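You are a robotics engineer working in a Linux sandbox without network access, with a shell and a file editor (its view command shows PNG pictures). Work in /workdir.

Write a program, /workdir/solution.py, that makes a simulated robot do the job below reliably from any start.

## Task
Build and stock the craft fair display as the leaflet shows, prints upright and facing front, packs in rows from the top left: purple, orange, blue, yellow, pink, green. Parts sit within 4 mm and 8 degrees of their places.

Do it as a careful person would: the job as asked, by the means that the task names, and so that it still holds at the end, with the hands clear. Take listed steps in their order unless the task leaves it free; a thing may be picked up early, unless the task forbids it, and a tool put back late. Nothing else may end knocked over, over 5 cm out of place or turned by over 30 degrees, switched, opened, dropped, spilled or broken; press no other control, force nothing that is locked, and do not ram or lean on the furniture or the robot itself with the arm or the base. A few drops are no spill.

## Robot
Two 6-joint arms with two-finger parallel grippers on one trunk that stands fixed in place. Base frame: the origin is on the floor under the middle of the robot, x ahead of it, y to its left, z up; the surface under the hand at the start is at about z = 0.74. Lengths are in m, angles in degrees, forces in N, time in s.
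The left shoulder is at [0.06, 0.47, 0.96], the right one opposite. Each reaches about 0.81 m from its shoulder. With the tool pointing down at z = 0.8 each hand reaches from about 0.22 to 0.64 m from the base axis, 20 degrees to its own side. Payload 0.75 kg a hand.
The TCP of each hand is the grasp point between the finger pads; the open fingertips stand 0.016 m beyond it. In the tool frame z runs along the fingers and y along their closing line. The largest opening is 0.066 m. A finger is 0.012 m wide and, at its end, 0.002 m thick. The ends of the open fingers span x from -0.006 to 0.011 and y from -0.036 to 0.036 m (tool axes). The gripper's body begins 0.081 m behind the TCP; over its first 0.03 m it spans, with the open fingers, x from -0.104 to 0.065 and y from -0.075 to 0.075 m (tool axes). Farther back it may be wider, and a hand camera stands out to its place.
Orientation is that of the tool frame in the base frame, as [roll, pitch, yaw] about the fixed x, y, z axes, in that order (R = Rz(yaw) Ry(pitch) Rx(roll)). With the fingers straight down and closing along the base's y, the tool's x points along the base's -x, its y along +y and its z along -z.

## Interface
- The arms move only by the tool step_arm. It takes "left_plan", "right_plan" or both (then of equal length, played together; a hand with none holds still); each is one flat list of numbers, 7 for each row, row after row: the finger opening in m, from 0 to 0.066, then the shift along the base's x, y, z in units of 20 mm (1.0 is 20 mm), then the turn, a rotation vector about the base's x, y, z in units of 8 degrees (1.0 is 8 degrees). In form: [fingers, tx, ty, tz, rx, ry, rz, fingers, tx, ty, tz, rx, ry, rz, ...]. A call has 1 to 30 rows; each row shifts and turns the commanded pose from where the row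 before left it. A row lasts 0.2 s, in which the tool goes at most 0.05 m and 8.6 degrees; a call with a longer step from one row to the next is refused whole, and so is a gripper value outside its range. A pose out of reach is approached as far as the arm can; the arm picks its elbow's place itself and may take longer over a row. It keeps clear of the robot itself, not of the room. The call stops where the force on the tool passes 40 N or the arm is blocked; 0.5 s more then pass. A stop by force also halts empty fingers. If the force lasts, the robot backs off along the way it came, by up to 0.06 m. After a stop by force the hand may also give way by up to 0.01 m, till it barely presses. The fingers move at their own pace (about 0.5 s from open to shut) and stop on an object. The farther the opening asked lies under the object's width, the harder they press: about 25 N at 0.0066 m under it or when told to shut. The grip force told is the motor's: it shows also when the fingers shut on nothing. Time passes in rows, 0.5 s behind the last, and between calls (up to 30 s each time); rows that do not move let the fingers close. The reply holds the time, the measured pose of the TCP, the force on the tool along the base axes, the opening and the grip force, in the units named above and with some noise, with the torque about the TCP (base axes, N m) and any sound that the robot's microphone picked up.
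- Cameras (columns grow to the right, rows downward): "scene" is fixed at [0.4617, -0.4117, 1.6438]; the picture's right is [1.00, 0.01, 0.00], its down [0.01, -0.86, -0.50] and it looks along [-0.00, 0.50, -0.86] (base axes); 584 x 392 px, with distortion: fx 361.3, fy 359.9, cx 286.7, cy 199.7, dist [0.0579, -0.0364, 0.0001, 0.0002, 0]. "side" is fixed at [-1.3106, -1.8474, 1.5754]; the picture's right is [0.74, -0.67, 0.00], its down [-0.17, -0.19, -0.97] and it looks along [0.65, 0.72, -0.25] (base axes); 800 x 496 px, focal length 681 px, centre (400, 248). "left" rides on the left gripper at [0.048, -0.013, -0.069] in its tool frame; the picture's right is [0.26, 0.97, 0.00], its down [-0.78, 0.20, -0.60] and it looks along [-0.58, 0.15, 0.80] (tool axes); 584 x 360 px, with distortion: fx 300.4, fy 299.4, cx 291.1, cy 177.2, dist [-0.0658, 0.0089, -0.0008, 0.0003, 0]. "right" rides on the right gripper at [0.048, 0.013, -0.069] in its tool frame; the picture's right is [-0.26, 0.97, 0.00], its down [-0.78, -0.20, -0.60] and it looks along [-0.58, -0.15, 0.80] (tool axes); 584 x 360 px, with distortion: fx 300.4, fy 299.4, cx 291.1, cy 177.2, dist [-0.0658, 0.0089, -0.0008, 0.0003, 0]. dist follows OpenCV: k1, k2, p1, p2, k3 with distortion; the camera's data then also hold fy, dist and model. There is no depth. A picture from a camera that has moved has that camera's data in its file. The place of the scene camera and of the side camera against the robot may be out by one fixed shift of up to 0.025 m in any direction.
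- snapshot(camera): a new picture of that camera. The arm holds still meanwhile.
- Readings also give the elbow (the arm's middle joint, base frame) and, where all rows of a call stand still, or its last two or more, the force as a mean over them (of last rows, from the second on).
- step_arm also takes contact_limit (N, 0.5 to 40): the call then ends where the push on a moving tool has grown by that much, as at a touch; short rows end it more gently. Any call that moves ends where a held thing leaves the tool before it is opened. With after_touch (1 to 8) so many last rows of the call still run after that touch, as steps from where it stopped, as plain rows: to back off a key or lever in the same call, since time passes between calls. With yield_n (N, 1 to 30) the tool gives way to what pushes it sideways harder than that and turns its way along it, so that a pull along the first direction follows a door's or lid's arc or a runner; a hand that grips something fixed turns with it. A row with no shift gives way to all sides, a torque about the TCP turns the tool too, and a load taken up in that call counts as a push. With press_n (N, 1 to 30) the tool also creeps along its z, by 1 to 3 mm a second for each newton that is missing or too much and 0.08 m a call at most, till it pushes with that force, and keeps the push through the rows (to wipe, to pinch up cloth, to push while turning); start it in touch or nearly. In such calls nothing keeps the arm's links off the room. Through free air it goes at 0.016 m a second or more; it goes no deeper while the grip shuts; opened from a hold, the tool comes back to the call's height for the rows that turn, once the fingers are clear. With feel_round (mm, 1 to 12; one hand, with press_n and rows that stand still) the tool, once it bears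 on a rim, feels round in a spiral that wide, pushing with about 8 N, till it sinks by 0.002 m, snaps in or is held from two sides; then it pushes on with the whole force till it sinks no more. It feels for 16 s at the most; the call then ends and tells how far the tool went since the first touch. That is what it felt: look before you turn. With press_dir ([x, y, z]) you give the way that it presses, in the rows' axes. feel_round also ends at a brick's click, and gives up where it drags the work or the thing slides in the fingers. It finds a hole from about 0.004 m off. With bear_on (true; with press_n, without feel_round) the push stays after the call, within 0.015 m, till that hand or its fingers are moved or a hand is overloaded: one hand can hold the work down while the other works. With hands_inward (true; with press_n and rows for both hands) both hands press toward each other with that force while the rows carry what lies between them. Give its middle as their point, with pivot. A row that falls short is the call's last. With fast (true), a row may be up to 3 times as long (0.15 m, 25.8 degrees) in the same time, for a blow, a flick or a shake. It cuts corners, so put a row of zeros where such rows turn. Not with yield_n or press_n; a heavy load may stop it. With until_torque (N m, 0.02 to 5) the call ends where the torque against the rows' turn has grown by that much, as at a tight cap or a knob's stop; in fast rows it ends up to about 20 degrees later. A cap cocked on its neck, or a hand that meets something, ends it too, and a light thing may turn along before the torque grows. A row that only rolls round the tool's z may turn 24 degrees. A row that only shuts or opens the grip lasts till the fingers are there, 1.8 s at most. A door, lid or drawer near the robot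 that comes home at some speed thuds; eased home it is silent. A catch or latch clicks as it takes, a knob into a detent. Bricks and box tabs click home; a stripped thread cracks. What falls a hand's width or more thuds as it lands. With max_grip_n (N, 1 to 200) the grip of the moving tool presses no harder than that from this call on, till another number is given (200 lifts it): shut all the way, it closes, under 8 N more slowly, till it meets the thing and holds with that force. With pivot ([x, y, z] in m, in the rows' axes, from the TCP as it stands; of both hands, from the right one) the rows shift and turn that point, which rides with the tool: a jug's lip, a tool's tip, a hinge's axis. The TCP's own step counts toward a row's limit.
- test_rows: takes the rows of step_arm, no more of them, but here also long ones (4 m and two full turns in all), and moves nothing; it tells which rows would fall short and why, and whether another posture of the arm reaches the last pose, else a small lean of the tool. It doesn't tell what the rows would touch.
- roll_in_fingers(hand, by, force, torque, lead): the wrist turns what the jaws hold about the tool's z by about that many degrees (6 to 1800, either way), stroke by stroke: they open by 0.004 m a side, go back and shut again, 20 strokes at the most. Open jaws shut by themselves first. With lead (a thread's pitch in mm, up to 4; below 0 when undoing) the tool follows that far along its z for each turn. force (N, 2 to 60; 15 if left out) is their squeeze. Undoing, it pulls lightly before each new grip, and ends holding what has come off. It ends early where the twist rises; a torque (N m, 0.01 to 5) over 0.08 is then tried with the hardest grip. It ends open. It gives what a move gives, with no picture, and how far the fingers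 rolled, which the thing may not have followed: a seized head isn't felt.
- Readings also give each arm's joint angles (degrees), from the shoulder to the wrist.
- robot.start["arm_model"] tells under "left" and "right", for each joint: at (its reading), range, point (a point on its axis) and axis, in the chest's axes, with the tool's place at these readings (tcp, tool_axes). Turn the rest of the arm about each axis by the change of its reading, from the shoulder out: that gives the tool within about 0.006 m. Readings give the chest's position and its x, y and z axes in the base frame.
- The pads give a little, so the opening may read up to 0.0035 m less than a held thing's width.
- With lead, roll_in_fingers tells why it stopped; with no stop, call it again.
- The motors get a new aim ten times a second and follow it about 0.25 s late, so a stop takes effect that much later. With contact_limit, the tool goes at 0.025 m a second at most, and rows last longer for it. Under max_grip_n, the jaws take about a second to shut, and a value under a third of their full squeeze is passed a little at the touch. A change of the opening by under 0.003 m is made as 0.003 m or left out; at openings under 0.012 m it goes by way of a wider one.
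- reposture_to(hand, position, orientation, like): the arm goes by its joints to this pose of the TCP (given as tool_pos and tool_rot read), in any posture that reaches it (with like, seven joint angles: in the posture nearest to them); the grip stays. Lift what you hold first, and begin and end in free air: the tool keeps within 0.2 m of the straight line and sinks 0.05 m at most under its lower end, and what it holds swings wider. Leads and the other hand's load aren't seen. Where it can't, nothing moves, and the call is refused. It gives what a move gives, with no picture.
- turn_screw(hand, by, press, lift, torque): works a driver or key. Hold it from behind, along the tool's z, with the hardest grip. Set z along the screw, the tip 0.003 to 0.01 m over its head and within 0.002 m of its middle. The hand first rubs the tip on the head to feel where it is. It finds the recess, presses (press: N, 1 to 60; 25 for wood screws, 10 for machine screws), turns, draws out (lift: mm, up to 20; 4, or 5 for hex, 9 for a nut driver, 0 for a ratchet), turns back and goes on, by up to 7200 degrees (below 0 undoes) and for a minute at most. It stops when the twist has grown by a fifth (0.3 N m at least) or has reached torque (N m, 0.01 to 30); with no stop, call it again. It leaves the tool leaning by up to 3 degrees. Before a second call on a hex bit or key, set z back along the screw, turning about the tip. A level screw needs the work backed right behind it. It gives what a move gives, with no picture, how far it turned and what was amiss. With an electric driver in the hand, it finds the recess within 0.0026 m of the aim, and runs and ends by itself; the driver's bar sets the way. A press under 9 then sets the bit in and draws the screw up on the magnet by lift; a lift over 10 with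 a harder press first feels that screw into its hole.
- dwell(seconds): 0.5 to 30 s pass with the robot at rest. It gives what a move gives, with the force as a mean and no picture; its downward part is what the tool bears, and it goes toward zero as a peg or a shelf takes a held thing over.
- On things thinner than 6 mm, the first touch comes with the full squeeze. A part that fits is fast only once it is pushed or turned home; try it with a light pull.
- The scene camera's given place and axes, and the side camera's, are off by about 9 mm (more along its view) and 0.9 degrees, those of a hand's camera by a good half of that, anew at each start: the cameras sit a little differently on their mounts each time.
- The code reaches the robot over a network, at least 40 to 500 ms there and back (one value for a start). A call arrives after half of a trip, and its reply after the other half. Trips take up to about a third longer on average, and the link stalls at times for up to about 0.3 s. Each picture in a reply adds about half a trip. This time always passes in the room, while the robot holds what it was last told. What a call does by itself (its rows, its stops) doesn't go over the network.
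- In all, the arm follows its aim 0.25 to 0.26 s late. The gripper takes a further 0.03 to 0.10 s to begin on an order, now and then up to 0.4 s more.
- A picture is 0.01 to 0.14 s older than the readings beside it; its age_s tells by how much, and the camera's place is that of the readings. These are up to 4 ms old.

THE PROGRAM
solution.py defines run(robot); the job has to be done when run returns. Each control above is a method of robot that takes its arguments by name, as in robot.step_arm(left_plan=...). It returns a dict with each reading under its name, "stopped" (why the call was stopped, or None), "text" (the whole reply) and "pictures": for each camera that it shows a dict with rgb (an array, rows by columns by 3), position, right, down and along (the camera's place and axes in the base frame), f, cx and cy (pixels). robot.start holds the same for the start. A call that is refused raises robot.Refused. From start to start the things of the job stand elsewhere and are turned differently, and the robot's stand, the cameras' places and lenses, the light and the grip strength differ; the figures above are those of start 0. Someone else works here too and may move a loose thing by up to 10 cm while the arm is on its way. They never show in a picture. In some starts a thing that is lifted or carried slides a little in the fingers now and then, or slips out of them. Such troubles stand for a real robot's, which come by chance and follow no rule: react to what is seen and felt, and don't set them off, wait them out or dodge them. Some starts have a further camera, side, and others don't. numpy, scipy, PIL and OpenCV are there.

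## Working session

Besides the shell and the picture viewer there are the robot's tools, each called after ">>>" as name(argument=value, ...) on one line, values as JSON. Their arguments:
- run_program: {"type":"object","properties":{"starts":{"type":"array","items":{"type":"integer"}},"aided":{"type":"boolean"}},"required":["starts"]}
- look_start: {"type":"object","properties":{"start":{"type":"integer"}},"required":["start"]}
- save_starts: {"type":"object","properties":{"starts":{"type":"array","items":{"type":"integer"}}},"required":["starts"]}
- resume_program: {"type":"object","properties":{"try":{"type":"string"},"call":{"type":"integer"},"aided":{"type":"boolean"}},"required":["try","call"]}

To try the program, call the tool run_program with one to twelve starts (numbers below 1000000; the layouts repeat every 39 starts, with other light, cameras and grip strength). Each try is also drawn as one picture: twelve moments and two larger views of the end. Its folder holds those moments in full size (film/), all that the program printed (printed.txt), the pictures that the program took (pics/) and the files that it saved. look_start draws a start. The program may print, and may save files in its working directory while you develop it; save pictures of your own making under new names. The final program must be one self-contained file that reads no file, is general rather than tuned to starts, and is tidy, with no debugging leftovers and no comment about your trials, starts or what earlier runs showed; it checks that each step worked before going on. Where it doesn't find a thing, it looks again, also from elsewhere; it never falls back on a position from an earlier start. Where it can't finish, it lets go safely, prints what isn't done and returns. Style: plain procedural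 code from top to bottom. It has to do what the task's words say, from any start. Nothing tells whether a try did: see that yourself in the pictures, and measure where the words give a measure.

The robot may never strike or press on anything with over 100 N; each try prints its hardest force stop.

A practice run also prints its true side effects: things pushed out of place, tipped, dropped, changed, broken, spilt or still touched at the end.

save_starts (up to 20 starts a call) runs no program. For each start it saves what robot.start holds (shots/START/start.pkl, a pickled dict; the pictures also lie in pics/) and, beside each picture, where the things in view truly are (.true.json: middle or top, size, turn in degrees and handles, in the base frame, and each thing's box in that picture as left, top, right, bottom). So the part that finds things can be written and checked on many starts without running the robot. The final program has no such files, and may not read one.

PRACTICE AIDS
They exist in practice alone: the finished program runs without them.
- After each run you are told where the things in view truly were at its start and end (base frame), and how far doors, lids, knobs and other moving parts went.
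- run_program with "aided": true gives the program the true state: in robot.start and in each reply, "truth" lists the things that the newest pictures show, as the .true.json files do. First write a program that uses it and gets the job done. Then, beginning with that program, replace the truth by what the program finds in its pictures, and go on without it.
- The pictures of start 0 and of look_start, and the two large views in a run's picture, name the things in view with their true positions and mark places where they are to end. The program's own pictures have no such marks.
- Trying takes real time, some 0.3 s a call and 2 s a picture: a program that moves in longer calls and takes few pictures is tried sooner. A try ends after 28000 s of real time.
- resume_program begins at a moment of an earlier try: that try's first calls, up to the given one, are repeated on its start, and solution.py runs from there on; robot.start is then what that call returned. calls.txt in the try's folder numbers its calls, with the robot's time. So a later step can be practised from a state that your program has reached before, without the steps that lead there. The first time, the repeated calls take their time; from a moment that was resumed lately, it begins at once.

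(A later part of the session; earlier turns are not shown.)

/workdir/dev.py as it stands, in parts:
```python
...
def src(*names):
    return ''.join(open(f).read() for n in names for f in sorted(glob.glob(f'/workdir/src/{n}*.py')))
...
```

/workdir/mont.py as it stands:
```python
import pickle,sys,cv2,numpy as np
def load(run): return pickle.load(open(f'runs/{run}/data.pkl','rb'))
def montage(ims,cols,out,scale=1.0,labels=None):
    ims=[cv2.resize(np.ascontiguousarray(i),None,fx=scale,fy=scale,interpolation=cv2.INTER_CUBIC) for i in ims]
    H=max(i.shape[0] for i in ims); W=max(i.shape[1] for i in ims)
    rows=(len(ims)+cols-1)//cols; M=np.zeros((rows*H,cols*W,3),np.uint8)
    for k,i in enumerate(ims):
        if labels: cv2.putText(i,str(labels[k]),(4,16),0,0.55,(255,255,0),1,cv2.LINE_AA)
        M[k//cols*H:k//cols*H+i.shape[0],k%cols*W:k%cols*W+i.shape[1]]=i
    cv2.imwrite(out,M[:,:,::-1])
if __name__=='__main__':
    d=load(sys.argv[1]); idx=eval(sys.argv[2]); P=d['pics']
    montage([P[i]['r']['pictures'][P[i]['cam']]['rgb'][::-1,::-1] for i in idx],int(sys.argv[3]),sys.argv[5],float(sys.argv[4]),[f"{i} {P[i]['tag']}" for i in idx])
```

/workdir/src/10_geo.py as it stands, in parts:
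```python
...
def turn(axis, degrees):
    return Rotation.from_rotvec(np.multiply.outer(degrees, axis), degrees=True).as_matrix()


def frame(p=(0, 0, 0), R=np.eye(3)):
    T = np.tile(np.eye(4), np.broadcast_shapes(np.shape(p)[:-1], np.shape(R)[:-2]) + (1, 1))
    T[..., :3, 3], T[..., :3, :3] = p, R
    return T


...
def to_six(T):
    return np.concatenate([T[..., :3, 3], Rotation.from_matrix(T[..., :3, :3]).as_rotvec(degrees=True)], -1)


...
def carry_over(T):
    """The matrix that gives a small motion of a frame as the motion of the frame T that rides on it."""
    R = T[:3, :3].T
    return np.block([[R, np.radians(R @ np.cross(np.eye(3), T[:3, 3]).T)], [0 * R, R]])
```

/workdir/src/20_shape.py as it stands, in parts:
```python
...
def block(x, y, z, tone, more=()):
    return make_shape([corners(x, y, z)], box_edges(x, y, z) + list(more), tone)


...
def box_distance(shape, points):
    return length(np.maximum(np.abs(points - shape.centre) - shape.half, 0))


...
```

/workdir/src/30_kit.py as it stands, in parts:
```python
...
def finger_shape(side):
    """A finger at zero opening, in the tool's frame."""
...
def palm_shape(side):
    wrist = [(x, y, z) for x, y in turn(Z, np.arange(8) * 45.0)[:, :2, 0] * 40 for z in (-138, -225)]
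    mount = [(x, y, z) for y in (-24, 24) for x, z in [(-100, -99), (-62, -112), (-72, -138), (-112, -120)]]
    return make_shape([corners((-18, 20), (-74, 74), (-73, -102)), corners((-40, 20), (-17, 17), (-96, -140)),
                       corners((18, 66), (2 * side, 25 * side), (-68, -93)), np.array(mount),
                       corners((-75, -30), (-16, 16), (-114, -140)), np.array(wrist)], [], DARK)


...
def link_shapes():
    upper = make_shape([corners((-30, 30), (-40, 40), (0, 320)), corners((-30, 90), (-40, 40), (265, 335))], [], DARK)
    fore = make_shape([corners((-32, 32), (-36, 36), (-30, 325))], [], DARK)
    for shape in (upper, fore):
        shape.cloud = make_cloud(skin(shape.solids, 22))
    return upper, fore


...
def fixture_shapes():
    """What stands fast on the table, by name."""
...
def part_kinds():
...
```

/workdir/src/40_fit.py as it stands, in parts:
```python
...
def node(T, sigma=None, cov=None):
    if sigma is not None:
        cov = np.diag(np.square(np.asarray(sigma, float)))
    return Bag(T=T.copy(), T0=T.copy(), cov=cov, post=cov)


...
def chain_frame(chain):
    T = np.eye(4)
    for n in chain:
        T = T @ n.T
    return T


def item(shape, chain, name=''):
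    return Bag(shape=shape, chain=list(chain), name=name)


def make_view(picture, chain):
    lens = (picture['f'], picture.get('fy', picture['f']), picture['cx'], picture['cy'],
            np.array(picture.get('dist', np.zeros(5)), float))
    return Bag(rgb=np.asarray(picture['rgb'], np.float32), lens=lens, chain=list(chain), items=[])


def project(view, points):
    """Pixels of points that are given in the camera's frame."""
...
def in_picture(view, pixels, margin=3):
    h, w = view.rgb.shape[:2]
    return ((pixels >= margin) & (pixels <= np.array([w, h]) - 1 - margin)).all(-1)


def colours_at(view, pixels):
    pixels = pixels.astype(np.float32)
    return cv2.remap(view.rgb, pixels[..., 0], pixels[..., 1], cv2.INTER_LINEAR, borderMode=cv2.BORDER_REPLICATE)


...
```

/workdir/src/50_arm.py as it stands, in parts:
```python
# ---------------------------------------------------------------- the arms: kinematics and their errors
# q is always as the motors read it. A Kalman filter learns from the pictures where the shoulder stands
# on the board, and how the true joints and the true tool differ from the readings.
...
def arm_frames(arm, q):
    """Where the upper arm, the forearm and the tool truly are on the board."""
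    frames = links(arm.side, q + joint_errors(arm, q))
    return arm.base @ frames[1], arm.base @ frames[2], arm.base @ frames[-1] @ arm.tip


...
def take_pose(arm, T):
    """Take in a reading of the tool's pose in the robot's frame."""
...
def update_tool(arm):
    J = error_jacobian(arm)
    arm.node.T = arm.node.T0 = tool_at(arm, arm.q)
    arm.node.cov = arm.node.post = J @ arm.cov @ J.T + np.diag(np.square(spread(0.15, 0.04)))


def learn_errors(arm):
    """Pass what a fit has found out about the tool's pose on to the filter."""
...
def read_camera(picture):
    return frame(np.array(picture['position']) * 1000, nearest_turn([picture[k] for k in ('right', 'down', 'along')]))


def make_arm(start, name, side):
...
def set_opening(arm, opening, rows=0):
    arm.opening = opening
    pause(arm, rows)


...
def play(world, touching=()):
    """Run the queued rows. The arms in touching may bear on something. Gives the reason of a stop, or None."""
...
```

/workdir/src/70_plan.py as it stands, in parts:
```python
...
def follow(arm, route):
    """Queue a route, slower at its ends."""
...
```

```bash
cd /workdir && cat > src/60_look.py <<'E'

# ---------------------------------------------------------------- looking

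DOUBT = {'stored': [0.6, 0.6, 0.3, 1.5, 1.5, 0.8], 'placed': [1, 1, 0.8, 2, 2, 1], 'loose': [3, 3, 1, 1, 1, 2.5],
         'held': [4, 0.8, 4, 1.5, 4, 1.5]}


class Setback(Exception):
    """A step did not come off; the job looks afresh and tries again."""


def finger_items(chain, width):
    return [item(finger_shape(k), chain + [node(frame(Y * k * width / 2))], 'finger') for k in (-1, 1)]


def items_for(world, looking=None):
    items = [item(shape, [], name) for name, shape in world.fixtures.items()]
    items += [item(p.kind.shape, p.chain, p.name) for p in world.parts if p.state != 'missing']
    for arm in world.arms:
        items += finger_items([arm.node], arm.width)
        items += [item(shape, [node(F)], 'arm') for shape, F in zip(link_shapes(), arm_frames(arm, arm.q))]
        if arm is not looking:
            items.append(item(palm_shape(arm.side), [arm.node], 'arm'))
    return items


def known_names(world):
    return set(world.fixtures) | {p.name for p in world.parts if p.state in ('stored', 'placed')}


def doubt(n, sigma, level=False):
    """Give a node a fresh prior about where it is now; with level, sigma is along the board's axes."""
    axes = carry_over(frame(R=n.T[:3, :3])) if level else np.eye(6)
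    n.T0, n.cov = n.T, axes @ np.diag(np.square(sigma)) @ axes.T


def share_found(m, names):
    """The share of the named things' visible edge that the pictures bear out, and how much of it is visible."""
    rows = np.isin(m.name, list(names)) & ~m.crease if m else np.zeros(0, bool)
    return (m.found[rows].mean() if rows.any() else 0), rows.sum()


def hand_view(world, arm):
    picture = world.robot.snapshot(camera=arm.name)['pictures'][arm.name]
    take_pose(arm, read_camera(picture) @ inv(arm.stated_mount))
    arm.plan = [arm.q]
    return make_view(picture, [arm.node, arm.mount])


def frozen(view):
    """The view with its camera and the arms held as they are now."""
    items = [item(it.shape, [node(chain_frame(it.chain))], it.name) for it in view.items if it.name in ('arm', 'finger')]
    return Bag(rgb=view.rgb, lens=view.lens, chain=[node(chain_frame(view.chain))], items=items)


def look(world, arms, parts=(), tries=30):
    """Take a picture with each arm, and fit these arms and the parts to it. Gives the measurement."""
    views = [hand_view(world, arm) for arm in arms]
    for view, arm in zip(views, arms):
        view.items = items_for(world, arm)
    for p in parts:
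        doubt(p.node, DOUBT[p.state], level=p.state != 'held')
    carriers = [arm for arm in world.arms if any(arm is a for a in arms) or any(arm.part is p for p in parts)]
    free = [thing.node for thing in (*carriers, *parts)]
    known = known_names(world)
    m = fit(views, free, known | {p.name for p in parts}, tries)
    share, amount = share_found(m, known)
    if m is None or (share < 0.4 and amount > 40):
        for n in free:
            n.T, n.post = n.T0, n.cov
        return None
    for arm in carriers:
        learn_errors(arm)
    m.views = [frozen(view) for view in views]
    return m


def sees(m, part):
    share, amount = share_found(m, [part.name])
    return share > 0.45 and amount >= 12


def calibrate_cameras(world):
    """Find how each hand's camera sits, from the outline of its fingers against the bright room."""
    views = {arm.name: [] for arm in world.arms}
    for k, (bend, opening) in enumerate([(45, 66), (45, 36), (25, 66), (60, 50), (30, 30), (70, 66)]):
        for arm in world.arms:
            set_opening(arm, opening)
            follow(arm, [arm.q, np.r_[PARKED[:4], bend, 25 * (k // 2)]])
        play(world)
        sure = k > 0
        for arm in world.arms:
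            view = hand_view(world, arm)
            view.chain, view.items = [arm.mount], finger_items([], arm.width)
            views[arm.name].append(view)
            if k > 0:
                arm.mount.T = arm.mount.T0
                m = fit(views[arm.name], [arm.mount], tries=200, rounds=4)
                sure &= m is not None and m.found.mean() > 0.5 and np.sqrt(np.diag(m.cov)[:3]).max() < 0.7
        if sure:
            return


def level_picture(view, x, y, z, step):
    """The picture laid out on a level plane: rows along x, columns along y."""
    points = np.stack(np.broadcast_arrays(np.arange(*x, step)[:, None], np.arange(*y, step), float(z)), -1)
    local = put(inv(chain_frame(view.chain)), points)
    pixels = project(view, local)
    return colours_at(view, pixels), in_picture(view, pixels) & (local[..., 2] > 20)


def find_board(world):
    """Find the mat and the base in the scene camera's picture, and tell the arms where they stand."""
    picture = world.robot.snapshot(camera='scene')['pictures']['scene']
    stated, mat_height, step = read_camera(picture), 748, 5
    view = make_view(picture, [node(stated)])
    colours, inside = level_picture(view, (50, 900), (-650, 850), mat_height, step)
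    bright = colours.mean(2)
    bright = np.clip(bright / np.percentile(bright[inside], 75), 0.3, 0.8)
    bright = np.where(inside, bright, 0.55).astype(np.float32)
    cells = np.stack(np.meshgrid(np.arange(-250, 250, step), np.arange(-500, 500, step), 9, indexing='ij'), -1)[:, :, 0]
    options = []
    for yaw in range(-12, 13, 3):
        local = cells @ turn(Z, yaw)
        off_mat = box_distance(world.fixtures['mat'], local - 12 * Z)
        pattern = np.where(off_mat > 0, 1.0 * (off_mat < 30), -0.4) + 1.4 * (box_distance(world.fixtures['base'], local) == 0)
        match = cv2.matchTemplate(bright, pattern.astype(np.float32), cv2.TM_CCOEFF)
        i, j = np.unravel_index(match.argmax(), match.shape)
        options.append((match.max(), 300 + step * i, -150 + step * j, yaw))
    _, x, y, yaw = max(options)
    camera = node(np.eye(4), [12, 12, 25, 1.2, 1.2, 2])
    view.chain = [camera, node(inv(frame((x, y, mat_height), turn(Z, yaw))) @ stated)]
    view.items = [it for it in items_for(world) if it.name in known_names(world)]
    m = fit([view], [camera], tries=200, rounds=4)
    found = chain_frame(view.chain)
    R = turn(Z, to_six(stated @ inv(found))[5])
    board = frame((stated[:3, 3] - R @ found[:3, 3]) * [1, 1, 0] + mat_height * Z, R)
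    for arm in world.arms:
        arm.base = inv(board) @ arm.shoulder
        update_tool(arm)
    world.scene_camera = found
    return share_found(m, ['mat', 'base'])[0] > 0.35

E
cat > src/90_run.py <<'E'

# ---------------------------------------------------------------- the job

def make_part(world, kind, name, pose=None):
    part = Bag(kind=world.kinds[kind], sort=kind, name=name, state='missing', node=node(np.eye(4)), job=None)
    part.chain = [part.node]
    if pose is not None:
        set_down(part, pose, 'stored')
    return part


def set_down(part, pose, state):
    part.node, part.state = node(pose), state
    part.chain = [part.node]


def make_world(robot):
    world = Bag(robot=robot, fixtures=fixture_shapes(), kinds=part_kinds(), effort=0, scene_camera=None,
                backdrop=block((245, 300), (-600, 600), (0, 400), LIGHT),
                arms=[make_arm(robot.start, 'left', -1), make_arm(robot.start, 'right', 1)])
    world.parts = [make_part(world, 'side', f'side {k + 1}', frame(p)) for k, p in enumerate(RACKS)]
    world.parts += [make_part(world, 'pack', f'pack {k + 1}', frame(p)) for k, p in enumerate(PACK_HOLDERS)]
    world.parts += [make_part(world, 'shelf', f'shelf {k + 1}') for k in range(3)]
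    world.parts += [make_part(world, 'sign', 'sign', frame(SIGN_HOLDER)), make_part(world, 'spray', 'spray'),
                    make_part(world, 'tag', 'tag', frame(TAG_HOLDER))]
    return world

E
cat > t2.py <<'E'
exec(open('dev.py').read()); exec(src('10','20','30','40','50','60','70','90'))
LAY=pickle.load(open('lay.pkl','rb'))
K=part_kinds(); part_kinds=lambda:K
for s in range(39):
    st=pickle.load(open(f'shots/{s}/start.pkl','rb'))
    w=make_world(Bag(start=st,snapshot=lambda camera:st)); t=time.time(); ok=find_board(w); t1=time.time()-t
    B=w.arms[0].shoulder@inv(w.arms[0].base); out=[]
    for a in w.arms:
        fv=make_view(st['pictures'][a.name],[a.mount]); fv.items=finger_items([],a.width); fit([fv],[a.mount],tries=200)
        t=time.time(); m=look(w,[a],tries=300); out+=[m and round(share_found(m,known_names(w))[0],2),(a.shoulder@inv(a.base))[:3,3].round()-LAY[s]['base'],round(time.time()-t,1)]
    print(s,ok,(to_six(B)[[0,1,5]]-[*LAY[s]['base'][:2],0]).round(),round(t1,1),*out)
E
OMP_NUM_THREADS=1 python t2.py
```

```text
0 True [15. -0. -1.] 0.3 0.93 [-6. -6. -1.] 0.2 0.89 [-4.  8.  0.] 0.3
1 True [-4. 16.  0.] 0.2 0.94 [0. 2. 0.] 0.2 0.88 [-1.  6.  0.] 0.4
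2 True [-13.   3.   1.] 0.2 0.95 [ 2. -2.  1.] 0.2 0.84 [-4.  5.  0.] 0.2
3 True [-6. -1.  0.] 0.1 0.94 [-1. -2.  1.] 0.2 0.5 [-5. -4.  0.] 0.1
4 True [ 8.  4. -2.] 0.2 0.92 [-2.  5.  0.] 0.2 0.81 [13.  1.  1.] 0.4
5 False [ -1. 226.  -4.] 0.2 None [ -1. 226.   0.] 0.2 None [ -1. 226.   0.] 0.2
6 True [19. -5. -1.] 0.2 0.96 [7. 3. 1.] 0.2 None [19. -5.  0.] 0.0
7 True [  5. -16.  -1.] 0.2 0.87 [-11.  -5.  -2.] 0.2 0.87 [2. 0. 0.] 0.3
8 False [ 155. -179.  -12.] 0.2 None [ 155. -179.    0.] 0.1 None [ 155. -179.    0.] 0.2
9 True [-3. -6.  0.] 0.2 0.89 [-7. -3. -1.] 0.2 0.9 [-4. -2.  0.] 0.4
10 True [-3. 19.  1.] 0.3 0.92 [5. 6. 1.] 0.2 0.91 [2. 0. 0.] 0.3
11 True [ 1. -8. -0.] 0.2 0.86 [2. 1. 0.] 0.2 0.87 [-1.  2.  0.] 0.4
12 False [  0. 242.  -1.] 0.2 None [  0. 242.   0.] 0.4 None [  0. 242.   0.] 0.2
13 True [-0.  4.  1.] 0.2 0.95 [1. 2. 0.] 0.2 0.82 [ 6. -4.  1.] 0.3
14 False [ 11. 211.  -0.] 0.2 None [ 11. 211.   0.] 0.4 None [ 11. 211.   0.] 0.1
15 True [ 5. -3. -1.] 0.2 0.99 [-7. -8.  1.] 0.2 0.0 [ 4. -4.  0.] 0.0
16 True [ -9. -18.  -0.] 0.2 0.89 [ -7. -12.   0.] 0.2 0.06 [ -5. -36.  -2.] 0.0
17 True [-12.  -1.  -0.] 0.2 0.94 [-5. -7.  1.] 0.2 None [-12.  -1.   0.] 0.0
18 True [-18.  14.   1.] 0.2 0.92 [-1.  6.  2.] 0.2 0.76 [-7. -1. -1.] 0.3
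19 True [ 7. -4. -0.] 0.2 0.87 [ 4. -4.  0.] 0.2 0.85 [-3. -5. -1.] 0.3
20 True [  3. -15.  -0.] 0.2 0.92 [-11.  -4.  -2.] 0.2 1.0 [  5. -16.   0.] 0.1
21 True [10.  5. -1.] 0.2 0.94 [ 4. -6.  1.] 0.2 None [10.  5.  0.] 0.0
22 False [  80. -174.   10.] 0.2 None [  80. -174.    0.] 0.2 None [  80. -174.    0.] 0.0
23 True [-0.  4.  0.] 0.2 0.93 [-3.  2.  1.] 0.2 0.83 [-3. -1. -1.] 0.3
24 True [-4. -5.  0.] 0.2 0.84 [ 0. -1. -1.] 0.2 0.87 [-3.  6.  0.] 0.4
25 False [174. 320.   3.] 0.2 None [174. 320.   0.] 0.3 0.13 [163. 334.   0.] 0.1
26 True [ 2. -9. -0.] 0.2 0.93 [ 2. -2.  1.] 0.2 None [ 2. -9.  0.] 0.0
27 False [-188.  198.   13.] 0.2 None [-188.  198.    0.] 0.4 None [-188.  198.    0.] 0.2
28 True [-6. 15. -0.] 0.2 0.96 [-2. -3.  0.] 0.2 0.9 [-2.  2.  0.] 0.3
29 True [-18.   0.   1.] 0.2 0.88 [-7.  3. -1.] 0.2 0.85 [ 3. -3.  1.] 0.3
30 True [ 6. -0.  0.] 0.2 0.95 [0. 4. 0.] 0.2 0.47 [ -2. -20.   0.] 0.0
31 True [ 4.  3. -0.] 0.2 0.95 [-7. -4. -1.] 0.2 0.89 [-4.  4. -1.] 0.4
32 True [ -5. 176.   0.] 0.2 None [ -5. 176.   0.] 0.3 None [ -5. 176.   0.] 0.3
33 False [210. -65.   1.] 0.3 None [210. -65.   0.] 0.2 None [210. -65.   0.] 0.3
34 True [-4. -8. -0.] 0.2 0.94 [2. 7. 0.] 0.2 None [-4. -8.  0.] 0.0
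35 True [ 2.  4. -0.] 0.3 0.94 [-8.  3. -1.] 0.2 0.88 [-1.  3.  0.] 0.3
36 True [16.  0. -1.] 0.2 0.96 [-6. -2. -1.] 0.1 0.89 [ 7. -3.  1.] 0.2
37 True [-2. -7.  1.] 0.1 0.9 [4. 1. 0.] 0.1 0.85 [ 1. -5.  1.] 0.2
38 True [-20.  -3.   0.] 0.1 0.89 [-2. -7.  1.] 0.2 0.87 [-17.  11.  -1.] 0.3
```

```bash
cd /workdir && cat > t3.py <<'E'
exec(open('dev.py').read()); exec(src('10','20','30','40','50','60','70','90'))
ims=[]
for s in (5,8,12,14,22,25,27,32,33,28):
    st=pickle.load(open(f'shots/{s}/start.pkl','rb')); p=st['pictures']['scene']
    c,i=level_picture(make_view(p,[node(read_camera(p))]),(50,900),(-650,850),748,2.5); ims.append((c*i[...,None]).astype(np.uint8).transpose(1,0,2)[::-1])
montage(ims,5,'v/a.png',1)
E
python t3.py
```

```text
(no output)
```

View /workdir/v/a.png

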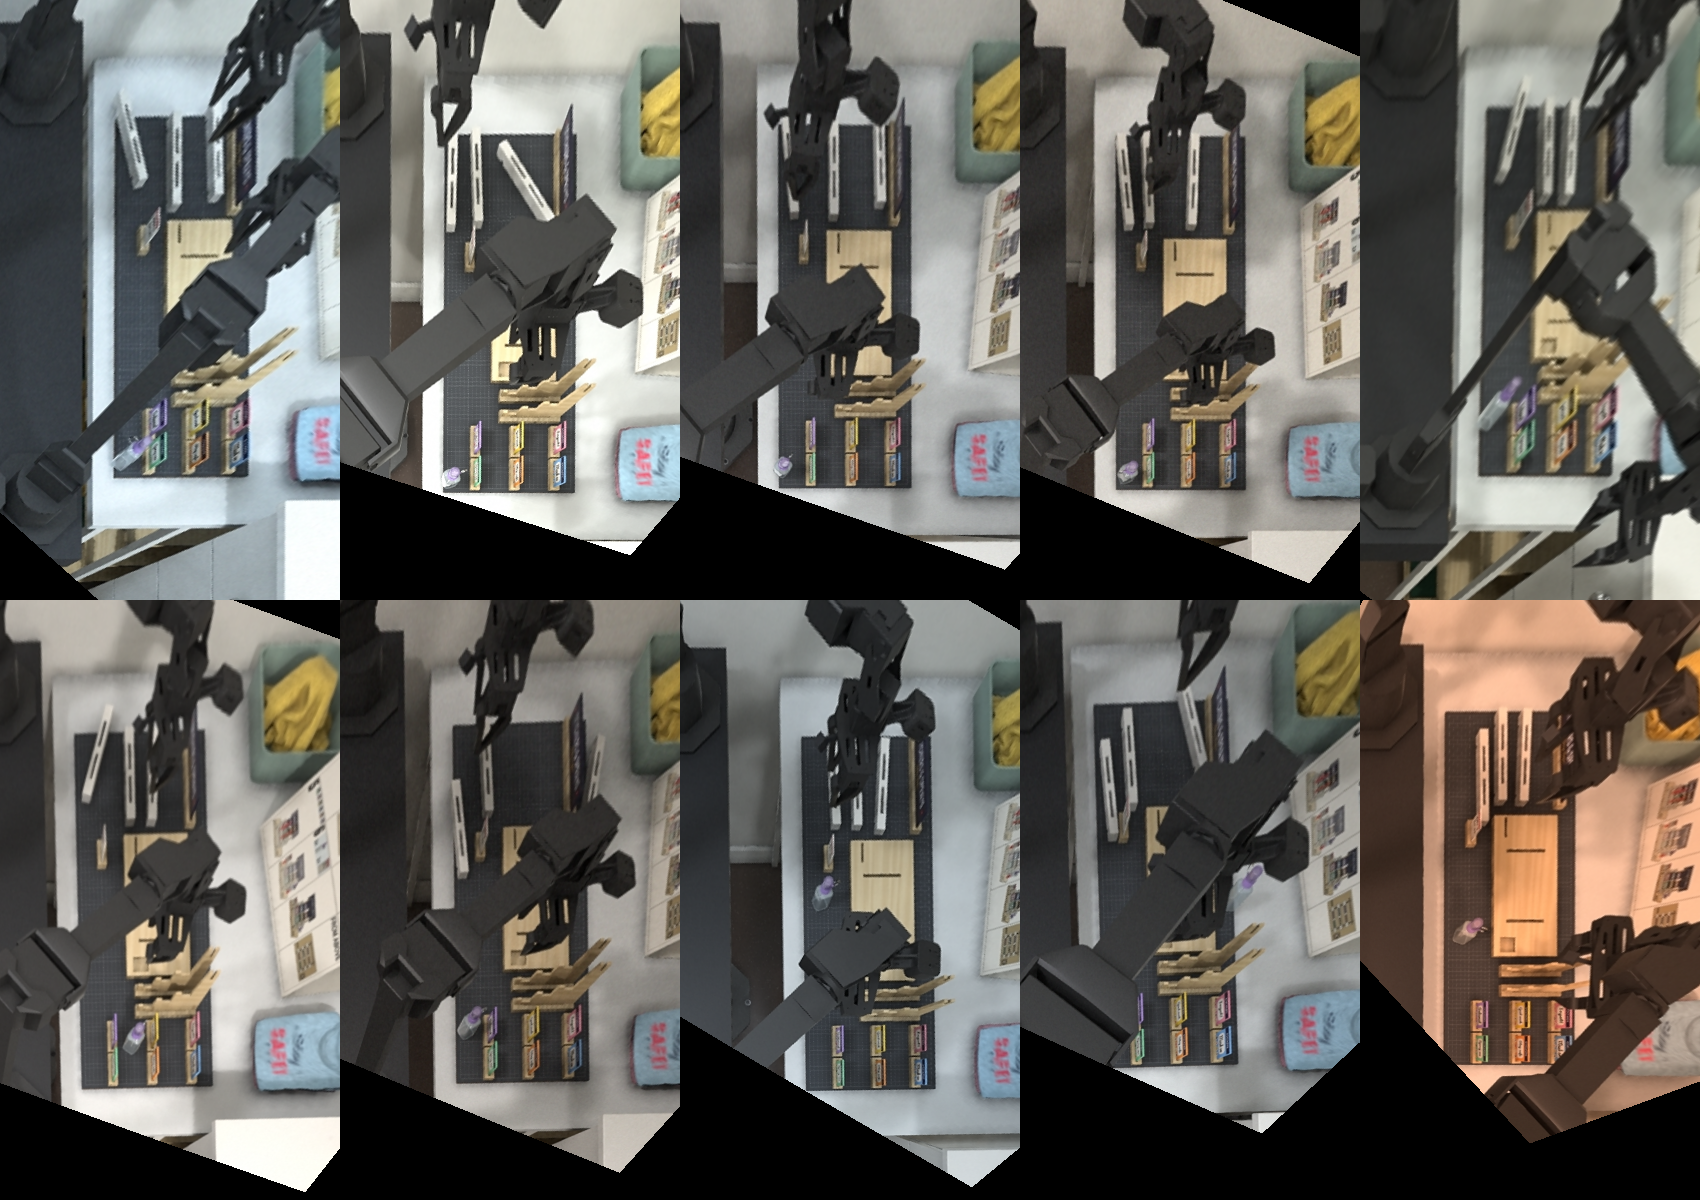

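```bash
cd /workdir && ls && wc -l src/*.py
```

```text
a1.py
a2.py
ba.py
cams1.pkl
cams2.pkl
dev.py
e1.py
e2.py
e3.py
e4.py
e5.py
finger.pkl
g1.pkl
g1.py
g2.py
kin0.py
lay.pkl
lay.py
lay2.py
lib0.py
m1.py
m2.py
m3.py
m4.py
m5.py
m6.py
m7.py
mont.py
o1.txt
o2.txt
p1.py
pics
runs
s1.py
shots
solution.py
src
start0
t1.py
t2.py
t3.py
up.py
v
   75 src/10_geo.py
  154 src/20_shape.py
  196 src/30_kit.py
  227 src/40_fit.py
  199 src/50_arm.py
  143 src/60_look.py
  339 src/70_plan.py
   27 src/90_run.py
 1360 total
```

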